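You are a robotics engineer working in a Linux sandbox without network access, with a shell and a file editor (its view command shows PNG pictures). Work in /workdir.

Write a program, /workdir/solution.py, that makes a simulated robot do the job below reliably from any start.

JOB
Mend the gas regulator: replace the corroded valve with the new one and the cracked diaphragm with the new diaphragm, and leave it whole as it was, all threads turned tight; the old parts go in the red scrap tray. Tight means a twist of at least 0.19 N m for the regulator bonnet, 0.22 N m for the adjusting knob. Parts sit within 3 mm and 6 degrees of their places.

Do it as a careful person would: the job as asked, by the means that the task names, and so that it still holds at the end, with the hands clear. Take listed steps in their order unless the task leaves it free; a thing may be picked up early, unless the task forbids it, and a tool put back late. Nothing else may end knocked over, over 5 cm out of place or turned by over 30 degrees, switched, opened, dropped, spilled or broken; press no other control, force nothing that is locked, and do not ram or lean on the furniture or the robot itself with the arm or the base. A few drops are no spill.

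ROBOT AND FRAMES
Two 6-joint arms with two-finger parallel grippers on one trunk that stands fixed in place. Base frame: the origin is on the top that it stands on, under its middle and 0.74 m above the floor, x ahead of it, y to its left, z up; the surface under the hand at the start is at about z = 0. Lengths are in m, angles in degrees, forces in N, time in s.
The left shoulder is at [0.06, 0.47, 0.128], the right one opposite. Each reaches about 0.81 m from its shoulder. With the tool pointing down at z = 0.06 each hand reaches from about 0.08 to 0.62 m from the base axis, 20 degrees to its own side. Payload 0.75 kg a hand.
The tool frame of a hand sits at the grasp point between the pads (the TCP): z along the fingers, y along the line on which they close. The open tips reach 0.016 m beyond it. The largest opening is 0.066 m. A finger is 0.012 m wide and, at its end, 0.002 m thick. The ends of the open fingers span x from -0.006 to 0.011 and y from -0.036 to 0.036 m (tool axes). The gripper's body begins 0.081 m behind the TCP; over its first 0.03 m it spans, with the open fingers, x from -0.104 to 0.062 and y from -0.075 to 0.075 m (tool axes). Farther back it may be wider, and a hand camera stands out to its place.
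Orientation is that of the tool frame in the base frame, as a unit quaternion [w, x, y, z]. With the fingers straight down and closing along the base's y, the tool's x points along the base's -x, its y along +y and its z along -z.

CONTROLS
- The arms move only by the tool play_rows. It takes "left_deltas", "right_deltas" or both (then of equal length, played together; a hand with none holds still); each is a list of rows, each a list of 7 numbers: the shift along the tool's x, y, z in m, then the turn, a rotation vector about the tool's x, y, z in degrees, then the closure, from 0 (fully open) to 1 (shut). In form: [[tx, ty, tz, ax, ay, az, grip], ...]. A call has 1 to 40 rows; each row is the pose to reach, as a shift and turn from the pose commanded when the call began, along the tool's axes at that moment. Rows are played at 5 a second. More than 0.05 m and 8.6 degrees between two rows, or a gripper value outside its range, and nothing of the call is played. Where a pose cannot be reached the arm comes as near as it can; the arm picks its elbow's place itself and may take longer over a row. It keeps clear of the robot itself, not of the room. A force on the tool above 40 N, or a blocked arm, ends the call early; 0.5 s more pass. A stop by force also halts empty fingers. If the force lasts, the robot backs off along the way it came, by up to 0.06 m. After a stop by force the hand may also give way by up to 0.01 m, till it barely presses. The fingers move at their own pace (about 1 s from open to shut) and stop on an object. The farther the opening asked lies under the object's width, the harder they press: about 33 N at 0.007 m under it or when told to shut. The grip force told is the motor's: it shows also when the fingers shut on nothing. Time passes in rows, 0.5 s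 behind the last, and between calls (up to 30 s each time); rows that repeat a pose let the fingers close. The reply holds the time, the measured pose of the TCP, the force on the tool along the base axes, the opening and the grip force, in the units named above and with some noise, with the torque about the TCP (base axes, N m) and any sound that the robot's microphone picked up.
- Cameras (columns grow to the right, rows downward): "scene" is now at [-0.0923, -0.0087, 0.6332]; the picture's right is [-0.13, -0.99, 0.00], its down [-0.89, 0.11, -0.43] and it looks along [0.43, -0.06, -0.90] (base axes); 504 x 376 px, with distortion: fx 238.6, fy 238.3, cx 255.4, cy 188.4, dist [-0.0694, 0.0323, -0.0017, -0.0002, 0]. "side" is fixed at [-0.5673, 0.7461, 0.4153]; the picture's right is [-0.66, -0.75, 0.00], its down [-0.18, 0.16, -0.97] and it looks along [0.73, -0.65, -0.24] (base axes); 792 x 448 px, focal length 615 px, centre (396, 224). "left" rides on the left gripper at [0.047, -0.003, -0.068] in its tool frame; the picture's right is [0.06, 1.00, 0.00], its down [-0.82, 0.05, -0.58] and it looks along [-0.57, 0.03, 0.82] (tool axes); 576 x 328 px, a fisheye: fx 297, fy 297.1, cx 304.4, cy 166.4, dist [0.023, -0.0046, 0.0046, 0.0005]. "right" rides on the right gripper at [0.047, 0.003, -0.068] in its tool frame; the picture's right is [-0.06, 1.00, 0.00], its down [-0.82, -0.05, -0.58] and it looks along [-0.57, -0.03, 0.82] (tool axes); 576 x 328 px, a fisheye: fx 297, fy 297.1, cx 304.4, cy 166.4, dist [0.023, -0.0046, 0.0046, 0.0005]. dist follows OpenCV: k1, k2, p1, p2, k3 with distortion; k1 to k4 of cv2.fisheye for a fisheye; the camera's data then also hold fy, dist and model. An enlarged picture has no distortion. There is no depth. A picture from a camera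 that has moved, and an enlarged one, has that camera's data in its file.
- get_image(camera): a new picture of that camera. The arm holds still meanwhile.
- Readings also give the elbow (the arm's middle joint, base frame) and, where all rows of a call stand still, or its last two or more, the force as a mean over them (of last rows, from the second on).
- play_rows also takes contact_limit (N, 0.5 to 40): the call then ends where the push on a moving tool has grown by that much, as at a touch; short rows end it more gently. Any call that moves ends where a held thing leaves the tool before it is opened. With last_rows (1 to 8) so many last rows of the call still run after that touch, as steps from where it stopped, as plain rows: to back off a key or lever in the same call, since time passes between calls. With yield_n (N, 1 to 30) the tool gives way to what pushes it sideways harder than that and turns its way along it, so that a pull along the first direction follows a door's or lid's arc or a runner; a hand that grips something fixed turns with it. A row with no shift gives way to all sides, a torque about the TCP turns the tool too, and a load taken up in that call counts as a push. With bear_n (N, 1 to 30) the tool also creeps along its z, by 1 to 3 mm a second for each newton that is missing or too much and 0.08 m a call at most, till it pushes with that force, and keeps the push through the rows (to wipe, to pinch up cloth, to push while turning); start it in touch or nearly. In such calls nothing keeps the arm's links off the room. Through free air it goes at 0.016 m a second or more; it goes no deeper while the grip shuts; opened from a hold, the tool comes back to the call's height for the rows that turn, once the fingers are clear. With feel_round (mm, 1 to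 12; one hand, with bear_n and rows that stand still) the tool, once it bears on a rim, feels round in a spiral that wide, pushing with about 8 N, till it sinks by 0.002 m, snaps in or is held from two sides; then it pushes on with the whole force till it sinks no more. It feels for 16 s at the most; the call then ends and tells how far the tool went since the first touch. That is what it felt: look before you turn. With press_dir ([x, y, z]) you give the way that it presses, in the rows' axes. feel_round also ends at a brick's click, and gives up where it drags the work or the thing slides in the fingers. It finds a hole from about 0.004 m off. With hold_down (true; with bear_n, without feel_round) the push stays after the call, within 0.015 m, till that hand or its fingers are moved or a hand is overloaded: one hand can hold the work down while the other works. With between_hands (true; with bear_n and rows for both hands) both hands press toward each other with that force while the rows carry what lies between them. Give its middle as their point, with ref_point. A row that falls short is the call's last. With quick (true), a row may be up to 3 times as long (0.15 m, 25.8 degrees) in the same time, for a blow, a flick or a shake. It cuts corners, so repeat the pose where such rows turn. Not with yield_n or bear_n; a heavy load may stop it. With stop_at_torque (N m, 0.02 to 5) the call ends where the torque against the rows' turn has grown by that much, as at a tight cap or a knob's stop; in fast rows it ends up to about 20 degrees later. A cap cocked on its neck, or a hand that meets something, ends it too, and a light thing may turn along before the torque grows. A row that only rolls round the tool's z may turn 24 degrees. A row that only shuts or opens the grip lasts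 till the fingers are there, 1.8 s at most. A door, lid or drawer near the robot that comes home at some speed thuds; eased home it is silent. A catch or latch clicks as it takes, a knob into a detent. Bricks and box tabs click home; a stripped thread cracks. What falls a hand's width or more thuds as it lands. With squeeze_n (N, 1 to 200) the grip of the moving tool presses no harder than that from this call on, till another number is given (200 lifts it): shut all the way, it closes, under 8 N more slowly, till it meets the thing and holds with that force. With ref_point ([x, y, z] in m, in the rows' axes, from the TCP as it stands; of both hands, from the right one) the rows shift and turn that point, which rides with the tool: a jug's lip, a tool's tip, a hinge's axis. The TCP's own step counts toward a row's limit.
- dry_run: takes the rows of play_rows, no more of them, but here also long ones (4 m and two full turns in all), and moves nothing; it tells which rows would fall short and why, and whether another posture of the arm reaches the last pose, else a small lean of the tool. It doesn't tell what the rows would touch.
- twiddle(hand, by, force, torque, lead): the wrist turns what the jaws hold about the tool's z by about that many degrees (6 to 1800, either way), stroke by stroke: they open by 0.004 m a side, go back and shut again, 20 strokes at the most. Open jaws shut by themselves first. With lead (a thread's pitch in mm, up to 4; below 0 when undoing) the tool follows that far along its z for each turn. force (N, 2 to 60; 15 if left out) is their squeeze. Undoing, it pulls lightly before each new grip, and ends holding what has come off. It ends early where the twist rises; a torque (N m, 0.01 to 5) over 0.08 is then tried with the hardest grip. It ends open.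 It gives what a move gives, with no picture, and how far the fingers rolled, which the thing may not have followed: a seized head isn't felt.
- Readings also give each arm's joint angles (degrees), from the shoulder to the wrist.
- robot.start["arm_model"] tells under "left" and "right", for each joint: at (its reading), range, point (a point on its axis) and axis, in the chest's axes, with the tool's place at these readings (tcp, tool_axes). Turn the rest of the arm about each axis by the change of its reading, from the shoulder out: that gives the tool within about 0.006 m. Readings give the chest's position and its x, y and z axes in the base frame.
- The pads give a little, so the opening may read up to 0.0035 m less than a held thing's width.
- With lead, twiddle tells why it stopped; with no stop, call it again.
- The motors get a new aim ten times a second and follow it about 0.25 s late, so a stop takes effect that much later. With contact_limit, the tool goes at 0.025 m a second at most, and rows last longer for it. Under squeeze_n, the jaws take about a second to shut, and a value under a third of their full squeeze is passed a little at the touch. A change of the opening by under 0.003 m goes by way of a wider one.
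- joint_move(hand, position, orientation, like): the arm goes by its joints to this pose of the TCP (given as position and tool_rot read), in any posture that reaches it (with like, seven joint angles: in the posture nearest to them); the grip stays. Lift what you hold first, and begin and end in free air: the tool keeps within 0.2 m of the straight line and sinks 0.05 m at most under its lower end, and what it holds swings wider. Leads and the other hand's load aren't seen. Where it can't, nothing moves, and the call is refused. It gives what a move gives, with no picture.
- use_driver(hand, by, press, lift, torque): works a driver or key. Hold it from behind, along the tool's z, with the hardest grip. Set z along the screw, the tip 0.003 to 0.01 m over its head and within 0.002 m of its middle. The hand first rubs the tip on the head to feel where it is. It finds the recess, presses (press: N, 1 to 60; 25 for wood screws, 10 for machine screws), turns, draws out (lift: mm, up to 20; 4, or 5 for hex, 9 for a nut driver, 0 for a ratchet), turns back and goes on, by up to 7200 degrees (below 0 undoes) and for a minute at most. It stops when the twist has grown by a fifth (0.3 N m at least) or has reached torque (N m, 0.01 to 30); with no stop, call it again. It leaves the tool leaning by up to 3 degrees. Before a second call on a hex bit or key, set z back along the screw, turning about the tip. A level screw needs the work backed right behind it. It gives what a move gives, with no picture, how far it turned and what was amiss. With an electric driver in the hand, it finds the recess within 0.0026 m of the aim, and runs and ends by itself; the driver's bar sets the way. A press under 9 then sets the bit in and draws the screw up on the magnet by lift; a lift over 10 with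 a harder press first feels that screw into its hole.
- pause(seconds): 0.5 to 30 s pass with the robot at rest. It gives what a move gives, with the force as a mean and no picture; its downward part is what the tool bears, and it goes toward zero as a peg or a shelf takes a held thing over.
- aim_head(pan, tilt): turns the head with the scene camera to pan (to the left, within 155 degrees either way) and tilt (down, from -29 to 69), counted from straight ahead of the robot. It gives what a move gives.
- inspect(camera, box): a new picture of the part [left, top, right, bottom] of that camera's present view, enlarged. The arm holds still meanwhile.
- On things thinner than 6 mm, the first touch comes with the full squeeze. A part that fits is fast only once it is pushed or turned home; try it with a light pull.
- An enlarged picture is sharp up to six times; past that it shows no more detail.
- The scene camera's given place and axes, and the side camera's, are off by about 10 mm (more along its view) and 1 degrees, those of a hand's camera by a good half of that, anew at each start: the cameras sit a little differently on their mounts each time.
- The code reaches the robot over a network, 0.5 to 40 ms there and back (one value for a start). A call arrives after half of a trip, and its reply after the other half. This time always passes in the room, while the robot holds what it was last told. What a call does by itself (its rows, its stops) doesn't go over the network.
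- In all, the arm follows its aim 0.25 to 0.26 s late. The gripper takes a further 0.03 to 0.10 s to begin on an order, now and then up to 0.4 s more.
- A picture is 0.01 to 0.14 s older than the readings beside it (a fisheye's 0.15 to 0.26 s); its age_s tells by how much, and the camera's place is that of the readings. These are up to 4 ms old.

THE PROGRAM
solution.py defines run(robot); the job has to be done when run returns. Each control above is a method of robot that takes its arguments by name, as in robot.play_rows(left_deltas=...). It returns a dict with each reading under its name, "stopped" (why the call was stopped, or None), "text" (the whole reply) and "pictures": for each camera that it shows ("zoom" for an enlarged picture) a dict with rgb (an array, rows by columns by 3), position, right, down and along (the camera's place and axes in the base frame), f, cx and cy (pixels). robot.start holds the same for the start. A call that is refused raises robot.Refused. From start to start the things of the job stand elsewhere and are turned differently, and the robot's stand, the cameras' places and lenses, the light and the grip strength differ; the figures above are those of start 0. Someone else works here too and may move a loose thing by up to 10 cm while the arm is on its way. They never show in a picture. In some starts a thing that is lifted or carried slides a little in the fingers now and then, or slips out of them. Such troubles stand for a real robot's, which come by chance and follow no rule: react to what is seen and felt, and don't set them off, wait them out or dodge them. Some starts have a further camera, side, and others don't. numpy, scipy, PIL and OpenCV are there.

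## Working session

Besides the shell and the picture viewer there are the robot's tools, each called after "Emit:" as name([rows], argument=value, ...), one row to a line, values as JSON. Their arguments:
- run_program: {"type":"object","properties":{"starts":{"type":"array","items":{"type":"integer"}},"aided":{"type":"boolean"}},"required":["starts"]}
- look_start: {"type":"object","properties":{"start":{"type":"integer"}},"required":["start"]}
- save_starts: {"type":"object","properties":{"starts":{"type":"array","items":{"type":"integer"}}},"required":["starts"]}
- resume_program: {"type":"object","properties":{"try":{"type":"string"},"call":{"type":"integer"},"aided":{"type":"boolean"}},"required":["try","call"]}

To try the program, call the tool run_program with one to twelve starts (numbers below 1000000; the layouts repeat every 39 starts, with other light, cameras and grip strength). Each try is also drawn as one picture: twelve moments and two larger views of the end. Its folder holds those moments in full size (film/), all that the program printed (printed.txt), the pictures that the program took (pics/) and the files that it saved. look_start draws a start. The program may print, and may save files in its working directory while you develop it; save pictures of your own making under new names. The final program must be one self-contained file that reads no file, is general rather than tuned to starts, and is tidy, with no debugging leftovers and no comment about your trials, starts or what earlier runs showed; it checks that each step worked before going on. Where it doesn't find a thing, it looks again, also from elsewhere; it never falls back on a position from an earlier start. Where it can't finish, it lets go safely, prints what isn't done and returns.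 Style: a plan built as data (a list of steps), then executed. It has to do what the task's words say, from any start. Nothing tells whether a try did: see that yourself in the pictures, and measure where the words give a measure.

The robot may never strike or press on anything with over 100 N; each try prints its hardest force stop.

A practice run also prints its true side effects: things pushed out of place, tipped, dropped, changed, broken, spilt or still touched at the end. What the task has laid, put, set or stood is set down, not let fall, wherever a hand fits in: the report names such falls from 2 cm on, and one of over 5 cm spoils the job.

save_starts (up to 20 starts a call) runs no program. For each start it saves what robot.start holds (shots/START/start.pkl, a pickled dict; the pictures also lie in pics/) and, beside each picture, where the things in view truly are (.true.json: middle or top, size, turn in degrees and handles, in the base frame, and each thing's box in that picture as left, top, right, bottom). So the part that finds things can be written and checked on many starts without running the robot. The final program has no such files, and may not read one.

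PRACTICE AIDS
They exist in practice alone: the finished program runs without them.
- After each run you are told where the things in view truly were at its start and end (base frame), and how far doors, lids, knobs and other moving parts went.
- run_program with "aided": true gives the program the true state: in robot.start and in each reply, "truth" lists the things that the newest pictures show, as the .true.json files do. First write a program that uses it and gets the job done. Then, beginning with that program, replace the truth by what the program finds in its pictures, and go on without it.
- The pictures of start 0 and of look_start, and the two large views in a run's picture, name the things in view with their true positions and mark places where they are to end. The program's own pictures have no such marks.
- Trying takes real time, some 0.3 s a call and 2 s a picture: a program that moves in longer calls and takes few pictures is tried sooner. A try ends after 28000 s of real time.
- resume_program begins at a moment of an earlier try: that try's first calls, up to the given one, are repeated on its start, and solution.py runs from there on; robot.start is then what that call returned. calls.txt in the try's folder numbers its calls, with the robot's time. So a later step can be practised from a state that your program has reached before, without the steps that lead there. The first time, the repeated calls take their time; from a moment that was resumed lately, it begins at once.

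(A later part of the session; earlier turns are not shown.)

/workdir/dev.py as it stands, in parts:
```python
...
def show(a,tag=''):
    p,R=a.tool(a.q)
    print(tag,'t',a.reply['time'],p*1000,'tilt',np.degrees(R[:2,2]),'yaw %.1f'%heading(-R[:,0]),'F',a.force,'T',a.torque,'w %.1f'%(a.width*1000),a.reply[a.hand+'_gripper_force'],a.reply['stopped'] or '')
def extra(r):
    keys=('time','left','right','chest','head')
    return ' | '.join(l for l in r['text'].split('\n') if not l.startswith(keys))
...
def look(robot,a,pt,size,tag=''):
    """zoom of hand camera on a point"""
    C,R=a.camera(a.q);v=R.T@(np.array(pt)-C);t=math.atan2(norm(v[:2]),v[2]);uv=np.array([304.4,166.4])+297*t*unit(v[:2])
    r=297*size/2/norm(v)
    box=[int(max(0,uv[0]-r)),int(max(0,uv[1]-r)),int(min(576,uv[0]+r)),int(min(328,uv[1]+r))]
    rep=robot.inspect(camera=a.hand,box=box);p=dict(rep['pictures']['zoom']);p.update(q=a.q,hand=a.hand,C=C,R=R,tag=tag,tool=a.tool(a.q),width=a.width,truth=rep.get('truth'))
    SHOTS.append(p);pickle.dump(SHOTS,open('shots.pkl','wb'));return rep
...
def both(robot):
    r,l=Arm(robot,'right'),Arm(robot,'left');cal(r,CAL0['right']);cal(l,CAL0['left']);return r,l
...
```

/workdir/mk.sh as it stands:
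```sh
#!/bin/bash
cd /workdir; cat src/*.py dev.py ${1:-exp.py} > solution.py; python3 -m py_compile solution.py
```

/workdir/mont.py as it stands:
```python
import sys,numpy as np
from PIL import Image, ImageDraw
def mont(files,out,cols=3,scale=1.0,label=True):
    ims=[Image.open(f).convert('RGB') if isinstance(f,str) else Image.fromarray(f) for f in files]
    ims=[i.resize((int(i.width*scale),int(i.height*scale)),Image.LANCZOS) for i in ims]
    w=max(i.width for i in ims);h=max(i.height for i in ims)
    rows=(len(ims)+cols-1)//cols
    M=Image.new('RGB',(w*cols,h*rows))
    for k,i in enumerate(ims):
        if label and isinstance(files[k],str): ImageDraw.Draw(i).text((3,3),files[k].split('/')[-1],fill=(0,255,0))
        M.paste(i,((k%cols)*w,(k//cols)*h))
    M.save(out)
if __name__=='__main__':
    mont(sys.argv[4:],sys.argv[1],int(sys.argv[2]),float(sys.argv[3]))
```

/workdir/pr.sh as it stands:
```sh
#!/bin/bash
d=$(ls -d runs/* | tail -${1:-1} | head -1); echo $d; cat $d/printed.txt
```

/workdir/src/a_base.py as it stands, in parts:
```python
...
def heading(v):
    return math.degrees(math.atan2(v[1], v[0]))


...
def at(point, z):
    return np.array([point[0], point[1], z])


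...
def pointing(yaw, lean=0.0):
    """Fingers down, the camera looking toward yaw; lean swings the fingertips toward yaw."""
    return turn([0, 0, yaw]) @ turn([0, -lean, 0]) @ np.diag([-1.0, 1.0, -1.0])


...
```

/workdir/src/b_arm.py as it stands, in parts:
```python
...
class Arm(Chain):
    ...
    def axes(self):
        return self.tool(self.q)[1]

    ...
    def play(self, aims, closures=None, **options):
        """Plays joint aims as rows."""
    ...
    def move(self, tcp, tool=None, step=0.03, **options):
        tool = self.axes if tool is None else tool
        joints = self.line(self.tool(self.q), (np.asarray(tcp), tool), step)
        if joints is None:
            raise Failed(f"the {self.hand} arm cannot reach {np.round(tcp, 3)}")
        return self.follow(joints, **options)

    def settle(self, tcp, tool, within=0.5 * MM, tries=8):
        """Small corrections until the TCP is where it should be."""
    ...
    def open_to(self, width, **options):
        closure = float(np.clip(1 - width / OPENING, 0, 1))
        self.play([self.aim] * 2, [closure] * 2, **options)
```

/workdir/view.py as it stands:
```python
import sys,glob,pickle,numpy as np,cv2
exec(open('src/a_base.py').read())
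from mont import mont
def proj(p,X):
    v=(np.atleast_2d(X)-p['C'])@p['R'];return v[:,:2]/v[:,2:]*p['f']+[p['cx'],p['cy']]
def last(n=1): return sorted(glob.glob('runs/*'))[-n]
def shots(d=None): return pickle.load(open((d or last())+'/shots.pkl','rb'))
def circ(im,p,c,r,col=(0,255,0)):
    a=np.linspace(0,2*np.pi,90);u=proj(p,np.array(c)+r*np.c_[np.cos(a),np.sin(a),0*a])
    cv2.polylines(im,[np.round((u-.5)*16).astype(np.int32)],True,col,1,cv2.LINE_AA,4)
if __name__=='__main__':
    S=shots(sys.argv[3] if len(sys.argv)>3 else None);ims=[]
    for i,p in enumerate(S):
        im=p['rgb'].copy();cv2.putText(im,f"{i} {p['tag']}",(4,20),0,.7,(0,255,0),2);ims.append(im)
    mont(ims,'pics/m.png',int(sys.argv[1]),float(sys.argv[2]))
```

```bash
cd /workdir; python3 view.py 5 0.55; ./pr.sh | head -10
```

```text
runs/014_start0
at t 420.2 [236.71 -25.65  88.51] tilt [0.04 0.  ] yaw 90.1 F [0.6 0.1 1.4] T [-0.03 -0.05  0.06] w 26.5 0.1 
grip t 422.1 [238.06 -27.62  86.11] tilt [ 0.04 -0.27] yaw 89.9 F [ 1.5 -1.1 -0.1] T [ 0.04 -0.04  0.04] w 13.3 8.7 
lift t 424.5 [236.58 -25.57 106.88] tilt [-0.24 -0.47] yaw 89.8 F [ 1.3 -0.4 -2.7] T [ 0.02 -0.03 -0.03] w 13.3 8.4 
off (0, 0): (-0.6 -0.3 8.6|0) (-0.7 -0.4 6.4|1) (-0.0 -0.5 5.4|1) (1.0 -1.3 2.8|4) (1.1 -1.8 1.1|2) (1.2 -1.8 -0.2|2) (1.1 -1.6 -1.8|2) 
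off (1, 0): (-0.2 -1.1 10.8|-0) (0.3 0.1 9.3|1) (0.5 0.3 8.7|1) (0.6 0.5 7.6|2) (0.9 0.8 6.4|2) (1.3 1.0 4.8|7) 
off (0, 1): (-1.2 1.0 10.3|1) (-0.3 0.4 8.8|1) (-0.3 0.5 7.7|2) (-0.5 0.7 5.2|1) (-0.4 1.0 5.0|6) 
off (2, 0): (1.4 0.5 9.7|1) (1.8 0.4 8.9|1) (1.9 0.2 5.7|1) (1.9 0.7 5.0|2) (1.8 0.8 4.8|6) (1.7 0.9 4.7|9) 
off (0, -2): (0.0 -2.2 9.0|2) (-0.4 -3.1 7.6|-0) (-0.2 -2.6 6.8|1) (0.2 -1.8 6.4|1) (0.5 -1.6 4.0|1) (0.7 -1.7 2.6|2) (1.0 -1.9 0.5|3) 
off (0, 0): (-0.5 -0.7 10.9|1) (-0.6 -0.5 9.3|1) (-0.1 -0.3 7.9|2) (0.1 0.1 5.4|0) (0.1 0.2 4.7|6) 
```

View /workdir/pics/m.png

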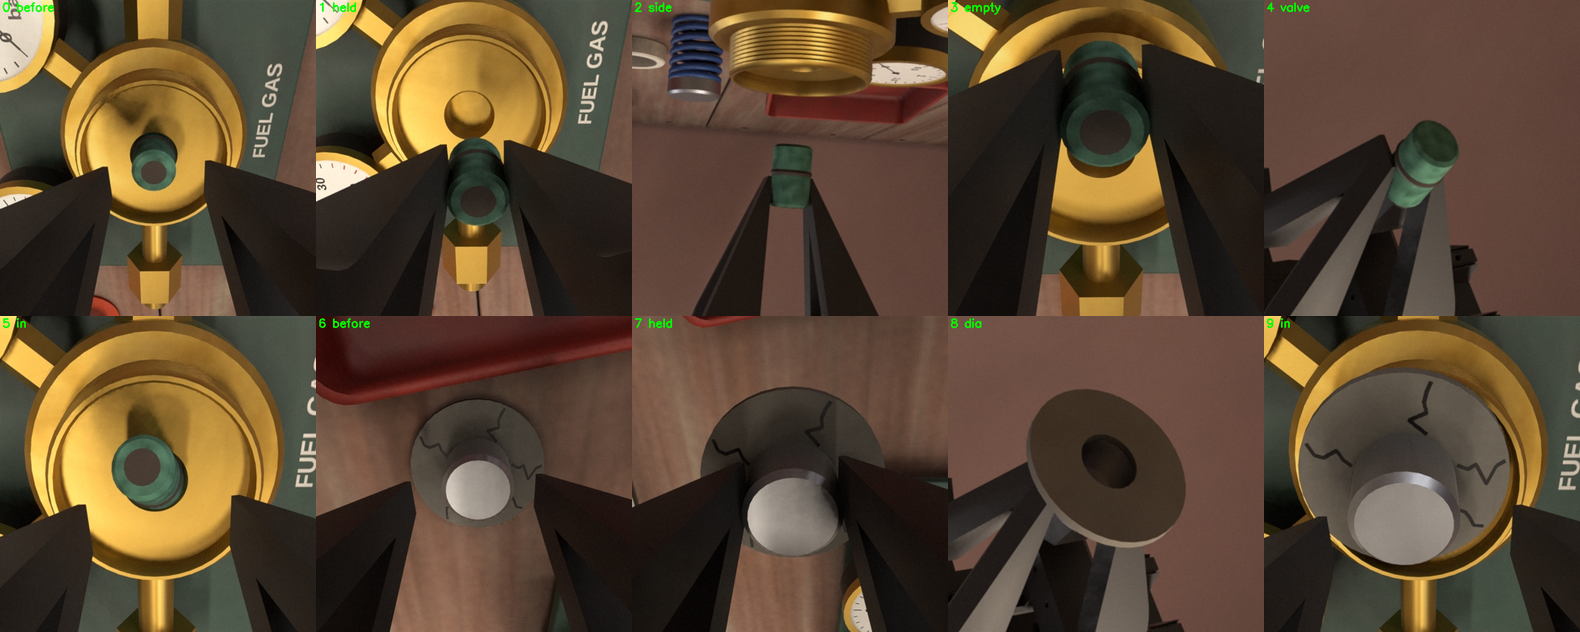

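```bash
cd /workdir
cat > exp.py <<'E'
def run(robot):
    r,l=both(robot)
    c=np.array([0.2375,-0.0255,0])
    l.move([0.2,0.3,0.25],pointing(-60))
    R=pointing(68);r.move(at(c,0.19),R);r.open_to(0.056)
    r.move(at(c,0.17),R);r.settle(at(c,0.17),R);r.move(at(c,0.125),R,step=.01);r.settle(at(c,0.125),R);show(r)
    r.open_to(0,squeeze_n=200);show(r,'grip')
    look(robot,r,at(c,0.12),0.12)
    def tw(d,n):
        s=''
        for i in range(n):
            a=r.aim.copy();a[5]+=math.radians(d);r.play([a]*4)
            s+='(%.1f %.1f %.2f) '%(math.degrees(r.aim[5]-r.q[5]),heading(-r.axes[:,0])-68,r.torque[2])
            e=extra(r.reply)
            if 'sound' in e or 'heard' in e or r.reply['stopped']: s+=e
        print(s);T={t['name']:t for t in robot.inspect(camera='scene',box=[215,135,290,200])['truth']}
        print('   ',[(T[n]['yaw'],T[n]['centre']) for n in ('regulator body','regulator bonnet','adjusting knob')])
    tw(-1,8);tw(-2,8);tw(-3,8);tw(3,8);tw(1.5,8);tw(1,8);tw(1,8);tw(1,8);tw(2,8);tw(3,8);tw(-2,12);tw(-4,12)
E
./mk.sh
```

```text
(no output)
```

Emit:
run_program(starts=[0], aided=true)

```text
start 0: the program ran to its end; ended at 163 s after 134 calls; force stops 0; side effects: regulator bonnet is still touched; picture: runs/015_start0/film.png
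truly, at the start (base frame, m): regulator body middle [0.25, -0.026, 0.036], turned -94.0 degrees; new valve middle [0.059, 0.146, 0.011], turned 126.0 degrees; new diaphragm middle [0.302, 0.129, 0.01], turned 146.0 degrees; regulator bonnet middle [0.242, -0.025, 0.093], turned -94.0 degrees; adjusting knob middle [0.242, -0.025, 0.133], turned -94.0 degrees; scrap tray top [0.33, -0.28, 0.004], turned -83.0 degrees; regulator leaflet middle [0.532, 0.031, 0.133], turned -92.0 degrees; service board middle [0.254, 0.269, 0.005], turned -92.0 degrees; red scrap tray middle [0.33, -0.28, 0.014], turned -83.0 degrees
truly, at the end (base frame, m): regulator body middle [0.249, -0.025, 0.036], turned -94.0 degrees; new valve middle [0.059, 0.146, 0.011], turned 126.0 degrees; new diaphragm middle [0.302, 0.129, 0.01], turned 146.0 degrees; regulator bonnet middle [0.242, -0.024, 0.093], turned -25.0 degrees; adjusting knob middle [0.242, -0.024, 0.133], turned -25.0 degrees; scrap tray top [0.33, -0.28, 0.004], turned -83.0 degrees; service board middle [0.254, 0.269, 0.005], turned -92.0 degrees; red scrap tray middle [0.33, -0.28, 0.014], turned -83.0 degrees; regulator leaflet middle [0.532, 0.031, 0.133], turned -92.0 degrees; red towel middle [0.277, 0.57, 0.02], its own corners [[0.238, 0.565, 0.001], [0.199, 0.5, 0.022], [0.226, 0.526, 0.032], [0.307, 0.693, 0.001]], 25% lying open
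-0.3 32.5 -0.13) (-0.7 35.1 -0.12) (-0.6 38.2 -0.10) (-0.6 41.2 -0.12) (-0.4 44.4 -0.12) (-0.7 47.2 -0.15) 
    [(-94.0, [0.25, -0.026, 0.036]), (-48.0, [0.242, -0.025, 0.093]), (-48.0, [0.242, -0.025, 0.133])]
(0.3 45.1 0.08) (0.3 42.1 0.10) (0.7 39.5 0.09) (0.7 36.5 0.11) (0.5 33.3 0.12) (0.7 30.5 0.11) (0.7 27.5 0.15) (0.7 24.5 0.21) 
    [(-94.0, [0.25, -0.026, 0.036]), (-71.0, [0.242, -0.025, 0.093]), (-71.0, [0.242, -0.025, 0.133])]
(0.6 22.9 0.19) (0.5 21.3 0.22) (0.7 20.0 0.24) (1.1 18.9 0.23) (0.8 17.1 0.26) (0.9 15.7 0.26) (0.9 14.2 0.32) (0.6 12.4 0.33) 
    [(-94.0, [0.25, -0.026, 0.036]), (-83.0, [0.242, -0.025, 0.093]), (-83.0, [0.242, -0.025, 0.133])]
(0.9 11.7 0.34) (0.9 10.7 0.39) (1.4 10.2 0.40) (1.3 9.1 0.40) (1.4 8.2 0.41) (1.2 7.0 0.45) (1.3 6.1 0.40) (1.4 5.1 0.42) 
    [(-94.0, [0.25, -0.026, 0.036]), (-90.0, [0.242, -0.025, 0.093]), (-90.0, [0.242, -0.025, 0.133])]
(0.8 3.6 0.37) (1.5 3.3 0.44) (1.2 2.0 0.56) (2.2 2.0 0.88) (2.0 0.8 0.82) (1.9 -0.3 0.88) (2.0 -1.3 1.00) (1.6 -2.6 0.75) 
    [(-94.0, [0.25, -0.026, 0.036]), (-94.0, [0.242, -0.025, 0.093]), (-94.0, [0.242, -0.025, 0.133])]
(2.0 -3.2 0.85) (1.8 -4.4 0.83) (2.1 -5.1 0.77) (1.8 -6.4 0.74) (1.8 -7.3 0.82) (1.8 -8.3 0.84) (1.7 -9.4 0.77) (1.7 -10.4 0.71) 
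    [(-94.0, [0.25, -0.026, 0.036]), (-94.0, [0.242, -0.025, 0.093]), (-94.0, [0.242, -0.025, 0.133])]
(0.9 -13.1 0.48) (1.2 -14.8 0.59) (1.4 -16.6 0.50) (1.4 -18.7 0.58) (1.5 -20.5 0.67) (1.8 -22.0 0.77) (1.2 -24.8 0.25) (1.1 -26.8 0.31) 
    [(-94.0, [0.249, -0.025, 0.036]), (-94.0, [0.242, -0.025, 0.093]), (-94.0, [0.242, -0.025, 0.133])]
(1.5 -29.5 0.47) (1.5 -32.5 0.72) (1.8 -35.2 0.78) (1.5 -38.4 0.80) (0.7 -42.2 0.30) (1.1 -44.8 0.41) (1.4 -47.5 0.42) (1.3 -50.5 0.51) 
    [(-94.0, [0.249, -0.025, 0.036]), (-94.0, [0.242, -0.025, 0.093]), (-94.0, [0.242, -0.025, 0.133])]
(-0.7 -50.4 -0.10) (-1.2 -48.9 -0.48) (-1.2 -47.0 -0.46) (-1.3 -45.1 -0.47) (-1.0 -42.7 -0.43) (-0.7 -40.5 -0.43) (-1.0 -38.9 -0.39) (-0.9 -36.8 -0.35) (-0.9 -34.8 -0.31) (-0.6 -32.5 -0.32) (-0.8 -30.8 -0.28) (-0.7 -28.6 -0.25) 
    [(-94.0, [0.249, -0.025, 0.036]), (-73.0, [0.242, -0.025, 0.093]), (-73.0, [0.242, -0.025, 0.133])]
(-0.5 -24.4 -0.19) (-0.6 -20.5 -0.11) (-0.7 -16.6 -0.12) (-0.6 -12.5 -0.11) (-0.2 -8.1 -0.10) (-0.4 -4.4 -0.10) (-0.4 -0.4 -0.11) (-0.5 3.4 -0.05) (-0.5 7.3 -0.12) (-0.3 11.5 -0.08) (-0.3 15.5 -0.04) (-0.3 19.5 -0.10) 
    [(-94.0, [0.249, -0.025, 0.036]), (-25.0, [0.242, -0.024, 0.093]), (-25.0, [0.242, -0.024, 0.133])]
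```

```bash
cd /workdir; ./pr.sh | head -12
```

```text
runs/015_start0
 t 23.3 [236.66 -24.76 124.86] tilt [-0.26  0.03] yaw 68.0 F [-1.9 -1.9  0.4] T [-0.04 -0.02 -0.05] w 55.9 0.1 
grip t 24.9 [239.57 -25.52 124.84] tilt [-0.11  0.11] yaw 67.8 F [-2.  -2.6  0.2] T [-0.11 -0.25  0.03] w 43.4 33.0 
(-0.5 0.3 -0.13) (-0.8 0.9 -0.21) (-1.2 1.6 -0.30) (-1.3 2.5 -0.44) (-1.0 3.8 -0.42) (-1.2 4.6 -0.39) (-1.3 5.5 -0.43) (-1.1 6.7 -0.41) 
    [(-94.0, [0.25, -0.026, 0.036]), (-89.0, [0.242, -0.025, 0.093]), (-89.0, [0.242, -0.025, 0.133])]
(-1.2 8.6 -0.40) (-1.3 10.5 -0.39) (-1.1 12.7 -0.34) (-0.9 14.9 -0.34) (-0.7 17.1 -0.32) (-1.1 18.7 -0.30) (-0.9 20.9 -0.28) (-1.0 22.8 -0.22) 
    [(-94.0, [0.25, -0.026, 0.036]), (-73.0, [0.242, -0.025, 0.093]), (-73.0, [0.242, -0.025, 0.133])]
(-0.8 26.0 -0.18) (-0.8 29.0 -0.12) (-0.3 32.5 -0.13) (-0.7 35.1 -0.12) (-0.6 38.2 -0.10) (-0.6 41.2 -0.12) (-0.4 44.4 -0.12) (-0.7 47.2 -0.15) 
    [(-94.0, [0.25, -0.026, 0.036]), (-48.0, [0.242, -0.025, 0.093]), (-48.0, [0.242, -0.025, 0.133])]
(0.3 45.1 0.08) (0.3 42.1 0.10) (0.7 39.5 0.09) (0.7 36.5 0.11) (0.5 33.3 0.12) (0.7 30.5 0.11) (0.7 27.5 0.15) (0.7 24.5 0.21) 
    [(-94.0, [0.25, -0.026, 0.036]), (-71.0, [0.242, -0.025, 0.093]), (-71.0, [0.242, -0.025, 0.133])]
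(0.6 22.9 0.19) (0.5 21.3 0.22) (0.7 20.0 0.24) (1.1 18.9 0.23) (0.8 17.1 0.26) (0.9 15.7 0.26) (0.9 14.2 0.32) (0.6 12.4 0.33) 
```

```bash
cd /workdir; ls; cat mk.sh; cat src/a_base.py
```

```text
__pycache__
ba2.py
ba_feat.py
ba_fit.py
dev.py
exp.py
kin.py
lib0.py
mk.sh
mont.py
pics
plot.py
pr.sh
runs
shots
solution.py
src
start0
view.py
#!/bin/bash
cd /workdir; cat src/*.py dev.py ${1:-exp.py} > solution.py; python3 -m py_compile solution.py
import math

import cv2
import numpy as np
from scipy import ndimage
from scipy.optimize import least_squares
from scipy.spatial.transform import Rotation

MM = 0.001
UP = np.array([0.0, 0.0, 1.0])


class Failed(Exception):
    """A step that cannot be finished."""


# ---------------------------------------------------------------- geometry

def unit(v):
    v = np.asarray(v, float)
    return v / np.maximum(np.linalg.norm(v, axis=-1, keepdims=True), 1e-12)


def norm(v):
    return float(np.linalg.norm(v))


def turn(vector):
    """Rotation matrix of a rotation vector in degrees."""
    return Rotation.from_rotvec(np.radians(vector)).as_matrix()


def turn_of(matrix):
    """Rotation vector, in degrees, of a rotation matrix."""
    return np.degrees(Rotation.from_matrix(matrix).as_rotvec())


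def angle(a, b):
    return math.degrees(math.acos(np.clip(unit(a) @ unit(b), -1, 1)))


def wrap(degrees, period=360.0):
    return (degrees + period / 2) % period - period / 2


def heading(v):
    return math.degrees(math.atan2(v[1], v[0]))


def toward(degrees):
    return np.array([math.cos(math.radians(degrees)), math.sin(math.radians(degrees)), 0.0])


def at(point, z):
    return np.array([point[0], point[1], z])


def swing(a, b):
    """The shortest rotation that takes direction a to direction b."""
    across = np.cross(a, b)
    if norm(across) < 1e-9:
        across = np.cross(a, [0.6, 0.8, 0.01])
    return turn(unit(across) * angle(a, b))


def pointing(yaw, lean=0.0):
    """Fingers down, the camera looking toward yaw; lean swings the fingertips toward yaw."""
    return turn([0, 0, yaw]) @ turn([0, -lean, 0]) @ np.diag([-1.0, 1.0, -1.0])


def rot_y(a):
    c, s = math.cos(a), math.sin(a)
    return np.array([[c, 0, s], [0, 1, 0], [-s, 0, c]])


def rot_z(a):
    c, s = math.cos(a), math.sin(a)
    return np.array([[c, -s, 0], [s, c, 0], [0, 0, 1]])
```

```bash
cd /workdir; cat src/b_arm.py; cat dev.py
```

```text
# ---------------------------------------------------------------- the arms

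UPPER_ARM = np.array([0.05955, 0.0, 0.3])
FOREARM, HAND = 0.3, 0.19974
TIP = 0.016
OPENING = 0.066
JOINT_RANGE = np.radians([[-170, -100, 12, -120, -100, -174], [170, 68, 165, 120, 123, 174]])
DEAD_BAND = np.radians([0.26, 0.46, 0.38, 0.11, 0.02, 0.32])
MOUNT_AXES = {
    "right": [[-0.0591, -0.816, -0.5751], [0.9983, -0.0484, -0.0339], [-0.0002, -0.5761, 0.8174]],
    "left": [[0.062, -0.8164, -0.5742], [0.9981, 0.0509, 0.0354], [0.0003, -0.5753, 0.8179]],
}


class Chain:
    """Kinematics of one arm, with the errors of its joints' zeros and of its camera's mount."""

    def __init__(self, hand):
        self.hand = hand
        self.side = 1 if hand == "right" else -1
        self.shoulder = np.array([0.06, -0.47 * self.side, 0.128])
        self.mount_place = np.array([0.04707, 0.0028 * self.side, -0.0684])
        self.mount_axes = Rotation.from_matrix(MOUNT_AXES[hand]).as_matrix()
        self.errors = np.zeros(12)

    def links(self, q):
        """TCP, tool axes, joint axes and points on them at the joint angles q."""
        s = self.side
        waist = rot_z(s * q[0])
        upper = waist @ rot_y(q[1])
        elbow = self.shoulder + upper @ UPPER_ARM
        fore = upper @ rot_y(q[2])
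        wrist = elbow + FOREARM * fore[:, 2]
        rolled = fore @ rot_z(s * q[3])
        tool = rolled @ rot_y(q[4]) @ rot_z(s * q[5])
        axes = np.array([s * UP, waist[:, 1], waist[:, 1], s * fore[:, 2], rolled[:, 1], s * tool[:, 2]])
        points = np.array([self.shoulder, self.shoulder, elbow, wrist, wrist, wrist])
        return wrist + HAND * tool[:, 2], tool, axes, points

    def jacobian(self, q):
        tcp, _, axes, points = self.links(q)
        return np.vstack([np.cross(axes, tcp - points).T, axes.T])

    def tool(self, q, errors=None):
        """True pose of the tool at the joint readings q."""
        errors = self.errors if errors is None else errors
        return self.links(q + errors[:6])[:2]

    def camera(self, q, errors=None):
        """True pose of the hand's camera at the joint readings q."""
        errors = self.errors if errors is None else errors
        tcp, tool = self.tool(q, errors)
        return (tcp + tool @ (self.mount_place + errors[6:9]),
                tool @ Rotation.from_rotvec(errors[9:]).as_matrix() @ self.mount_axes)

    def solve(self, tcp, tool):
        """Joint readings that truly give this pose, or None where there are none."""
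        s = self.side
        wrist = tcp - HAND * tool[:, 2] - self.shoulder
        upper, span = norm(UPPER_ARM), norm(wrist)
        bend = (span ** 2 - upper ** 2 - FOREARM ** 2) / (2 * upper * FOREARM)
        if abs(bend) >= 1:
            return None
        bend, offset = math.acos(bend), math.atan2(UPPER_ARM[0], UPPER_ARM[2])
        q0 = s * math.atan2(wrist[1], wrist[0])
        q1 = (math.atan2(norm(wrist[:2]), wrist[2]) - offset
              - math.atan2(FOREARM * math.sin(bend), upper + FOREARM * math.cos(bend)))
        q2 = bend + offset
        rest = (rot_z(s * q0) @ rot_y(q1 + q2)).T @ tool
        q = np.array([q0, q1, q2, s * math.atan2(rest[1, 2], rest[0, 2]), math.acos(np.clip(rest[2, 2], -1, 1)),
                      s * math.atan2(rest[2, 1], -rest[2, 0])]) - self.errors[:6]
        q[5] = wrap(q[5], 2 * math.pi)
        inside = np.all((JOINT_RANGE[0] < q) & (q < JOINT_RANGE[1])) and bend > math.radians(10)
        return q if inside else None

    def sag(self, q):
        """How far each motor's aim has to lead its joint to bear the arm's weight."""
        _, tool, axes, points = self.links(q)
        shoulder, elbow, wrist = points[1:4]
        masses = [(0.8, shoulder + 0.68 * (elbow - shoulder), 1), (0.73, elbow + 0.62 * (wrist - elbow), 2),
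                  (0.8, wrist + 0.1 * tool[:, 2], 5)]
        load = [sum(axes[j] @ np.cross(place - points[j], 9.81 * mass * UP) for mass, place, link in masses if link >= j)
                for j in range(6)]
        return np.radians([0, 0.17, 0.15, 0.5, 0.5, 0]) * load


class Arm(Chain):
    """One arm, moved in true coordinates. The motors' aim leads each joint by its sag and friction."""

    def __init__(self, robot, hand):
        super().__init__(hand)
        self.robot = robot
        self.closure = 0.0
        self.read(robot.start)
        self.lose_aim()

    def read(self, reply):
        name = self.hand + "_"
        q = np.radians(np.delete(reply[name + "joint angles"], 2))
        w, x, y, z = reply[name + "tool_rot"]
        tcp, tool = self.links(q)[:2]
        miss = np.r_[reply[name + "position"] - tcp,
                     Rotation.from_matrix(Rotation.from_quat([x, y, z, w]).as_matrix() @ tool.T).as_rotvec()]
        weight = 1 / np.array([6e-5] * 3 + [8e-4] * 3)
        system = np.vstack([self.jacobian(q) * weight[:, None], np.eye(6) / 5e-4])
        self.q = q + np.linalg.lstsq(system, np.r_[miss * weight, np.zeros(6)], rcond=None)[0]
        self.width = reply[name + "width"]
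        self.force = np.array(reply[name + "contact_force"])
        self.torque = np.array(reply[name + "ft_torque"])
        self.reply = reply

    def lose_aim(self):
        """After a call that moves the arm by itself, take the aim to be in the middle of the friction."""
        self.aim = self.q + self.sag(self.q)
        self.drift = np.zeros(6)

    @property
    def tcp(self):
        return self.tool(self.q)[0]

    @property
    def axes(self):
        return self.tool(self.q)[1]

    def call(self, control, **arguments):
        """A control after which the motors' aim is not known."""
        self.read(getattr(self.robot, control)(**arguments))
        self.lose_aim()
        return self.reply

    def play(self, aims, closures=None, **options):
        """Plays joint aims as rows."""
        closures = [self.closure] * len(aims) if closures is None else closures
        for first in range(0, len(aims), 40):
            origin, frame = self.links(self.aim)[:2]
            rows = []
            for aim, closure in zip(aims[first:first + 40], closures[first:first + 40]):
                tcp, tool = self.links(aim)[:2]
                rows.append([float(v) for v in (*frame.T @ (tcp - origin), *turn_of(frame.T @ tool), closure)])
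            self.read(self.robot.play_rows(**{self.hand + "_deltas": rows}, **options))
            self.aim, self.closure = aim, closure
            if self.reply["stopped"]:
                self.lose_aim()
                return False
        return True

    def follow(self, joints, hold=2, free=True, **options):
        """Moves through joint readings. In free air, the rest of the error refines the aim's lead."""
        before = last = self.q
        lead = np.clip(self.aim - last - self.sag(last) - self.drift, -DEAD_BAND, DEAD_BAND)
        aims = []
        for q in joints:
            lead = np.clip(lead + 12 * (q - last), -DEAD_BAND, DEAD_BAND)
            aims.append(q + self.sag(q) + self.drift + lead)
            last = q
        if not self.play(aims + aims[-1:] * hold, **options):
            return False
        if free:
            slack = self.aim - self.q - self.sag(self.q)
            moved = (np.abs(self.q - before) > np.radians(0.06)) & (np.abs(lead) > 0.9 * DEAD_BAND)
            if len(joints) < 3:
                moved &= (self.q - before) * lead > 0
            self.drift = np.where(moved, slack - lead, np.clip(self.drift, slack - DEAD_BAND, slack + DEAD_BAND))
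        return True

    def line(self, start, end, step=0.03):
        """Joint readings along the straight line between two poses, the tool rolling within its range."""
        first, last = self.solve(*start), self.solve(*end)
        if last is None:
            return None
        first = self.q if first is None else first
        roll = last[5] - first[5]
        lean = start[1][:, 2], end[1][:, 2]
        count = 1 + int(max(norm(end[0] - start[0]) / step, np.abs(last - first).sum() / math.radians(400 * step),
                            (abs(math.degrees(roll)) + abs(math.degrees(last[0] - first[0])) + angle(*lean)) / 7))
        joints = []
        for k in np.arange(1, count + 1) / count:
            blend = self.tool(first + k * (last - first))[1]
            tool = swing(blend[:, 2], unit(lean[0] + k * (lean[1] - lean[0]))) @ blend
            joints.append(self.solve(start[0] + k * (end[0] - start[0]), tool))
        return None if any(q is None for q in joints) else joints

    def move(self, tcp, tool=None, step=0.03, **options):
        tool = self.axes if tool is None else tool
        joints = self.line(self.tool(self.q), (np.asarray(tcp), tool), step)
        if joints is None:
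            raise Failed(f"the {self.hand} arm cannot reach {np.round(tcp, 3)}")
        return self.follow(joints, **options)

    def settle(self, tcp, tool, within=0.5 * MM, tries=8):
        """Small corrections until the TCP is where it should be."""
        goal = self.solve(tcp, tool)
        for _ in range(tries):
            miss = tcp - self.tcp
            if goal is None or (norm(miss * [1, 1, 0.5]) < within and norm(turn_of(tool @ self.axes.T)) < 0.8):
                return True
            step = goal - self.q
            step[np.abs(step) < np.radians([0.03, 0.08, 0.08, 0.1, 0, 0.4])] = 0
            jacobian = self.jacobian(self.q)[:3]
            step[3:5] += np.clip(np.linalg.lstsq(jacobian[:, 3:5], miss - jacobian @ step, rcond=None)[0], -0.004, 0.004)
            self.follow([self.q + step], hold=2)
        return False

    def open_to(self, width, **options):
        closure = float(np.clip(1 - width / OPENING, 0, 1))
        self.play([self.aim] * 2, [closure] * 2, **options)

import pickle
np.set_printoptions(suppress=True,linewidth=170,precision=2)
def show(a,tag=''):
    p,R=a.tool(a.q)
    print(tag,'t',a.reply['time'],p*1000,'tilt',np.degrees(R[:2,2]),'yaw %.1f'%heading(-R[:,0]),'F',a.force,'T',a.torque,'w %.1f'%(a.width*1000),a.reply[a.hand+'_gripper_force'],a.reply['stopped'] or '')
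def extra(r):
    keys=('time','left','right','chest','head')
    return ' | '.join(l for l in r['text'].split('\n') if not l.startswith(keys))
def truth(r,names=None):
    for t in r.get('truth',[]):
        if any(k in t['name'] for k in (names or ['valve','diaph','bonnet','knob','spring','ring','button','body'])): print('   T',t['name'],t.get('centre'),t.get('size'),'yaw',t.get('yaw'),'tilt',t.get('tilt'),t.get('foot_top_z'))
CAL0={'right':[1.25,.02,.19,-2.55,-.28,-6.59,-2.57,-.77,.89,-.34,.16,-.35],'left':[-.72,-.05,.03,1.19,2.07,2.01,-4.76,4.49,7.18,-.25,.35,-.18]}
def cal(a,e):
    e=np.array(e,float);a.errors=np.r_[np.radians(e[:6]),e[6:9]/1000,np.radians(e[9:])]
SHOTS=[]
def look(robot,a,pt,size,tag=''):
    """zoom of hand camera on a point"""
    C,R=a.camera(a.q);v=R.T@(np.array(pt)-C);t=math.atan2(norm(v[:2]),v[2]);uv=np.array([304.4,166.4])+297*t*unit(v[:2])
    r=297*size/2/norm(v)
    box=[int(max(0,uv[0]-r)),int(max(0,uv[1]-r)),int(min(576,uv[0]+r)),int(min(328,uv[1]+r))]
    rep=robot.inspect(camera=a.hand,box=box);p=dict(rep['pictures']['zoom']);p.update(q=a.q,hand=a.hand,C=C,R=R,tag=tag,tool=a.tool(a.q),width=a.width,truth=rep.get('truth'))
    SHOTS.append(p);pickle.dump(SHOTS,open('shots.pkl','wb'));return rep
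def watch(a,pt,dist,yaw,elev):
    """pose with the hand camera looking at pt"""
    R=pointing(yaw,90-elev-35+0)
    return np.array(pt)-dist*(R@a.mount_axes[:,2])-R@a.mount_place,R

def both(robot):
    r,l=Arm(robot,'right'),Arm(robot,'left');cal(r,CAL0['right']);cal(l,CAL0['left']);return r,l
def take(robot,a,c,ztip,w,R,sq,l=None):
    a.move(at(a.tcp,max(a.tcp[2],0.15)));a.move(at(c,0.15),R);a.open_to(w)
    a.move(at(c,ztip+TIP+0.018),R,step=.015);a.settle(at(c,ztip+TIP+0.018),R)
    look(robot,a,at(c,ztip),0.09,'before')
    a.move(at(c,ztip+TIP),R,step=.005);a.settle(at(c,ztip+TIP),R,0.8*MM,4);show(a,'at')
    a.open_to(0,squeeze_n=sq);show(a,'grip')
    a.move(at(c,ztip+TIP+0.025),R,step=.004,free=False);show(a,'lift')
    a.move(at(c,max(0.13,ztip+TIP+0.04)),R,step=.01)
    rep=look(robot,a,a.tcp-[0,0,0.02],0.07,'held')
    if l: rep=look(robot,l,at(c,0.1),0.11,'side')
    return rep
def put(robot,a,P,ztip,R,w):
    a.move(at(P,a.tcp[2]),R);a.move(at(P,ztip+TIP+0.008),R,step=.015);show(a,'above')
    for k in range(8):
        z=ztip+TIP+0.004-0.002*k;f0=a.force[2];a.move(at(P,z),R,free=False)
        if a.force[2]-f0>2.5: break
    show(a,'touch %.1f'%(z*1000));a.move(a.tcp,R,free=False);a.open_to(w);a.move(at(P,ztip+TIP+0.035),R,step=.01)
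    return look(robot,a,at(P,ztip),0.09,'put')
def insert(robot,a,c,z0,z1,R,off):
    P=c+np.array([off[0],off[1],0])*MM
    a.move(at(P,z0+0.004),R,step=.005,free=False);a.settle(at(P,z0+0.002),R);s='off %s: '%(off,);f0=None
    for z in np.arange(z0,z1-0.0041,-0.002):
        a.move(at(P,z),R,free=False);d=(a.tcp-at(c,z1))*1000;f0=a.force[2] if f0 is None else f0
        s+='(%.1f %.1f %.1f|%.0f) '%(*d,a.force[2])
        if a.force[2]-f0>5: break
    print(s)
def under(robot,r,l,tag):
    l.move(l.tcp+[0,0.02,0.0]);P=np.array([0.25,-0.04,0.2]);r.move(at(r.tcp,0.17));r.move(P,pointing(70,45))
    look(robot,l,r.tcp+0.02*r.axes[:,2],0.08,tag);r.move(at(P,0.17),pointing(90));l.move(l.tcp-[0,0.02,0.0])
```

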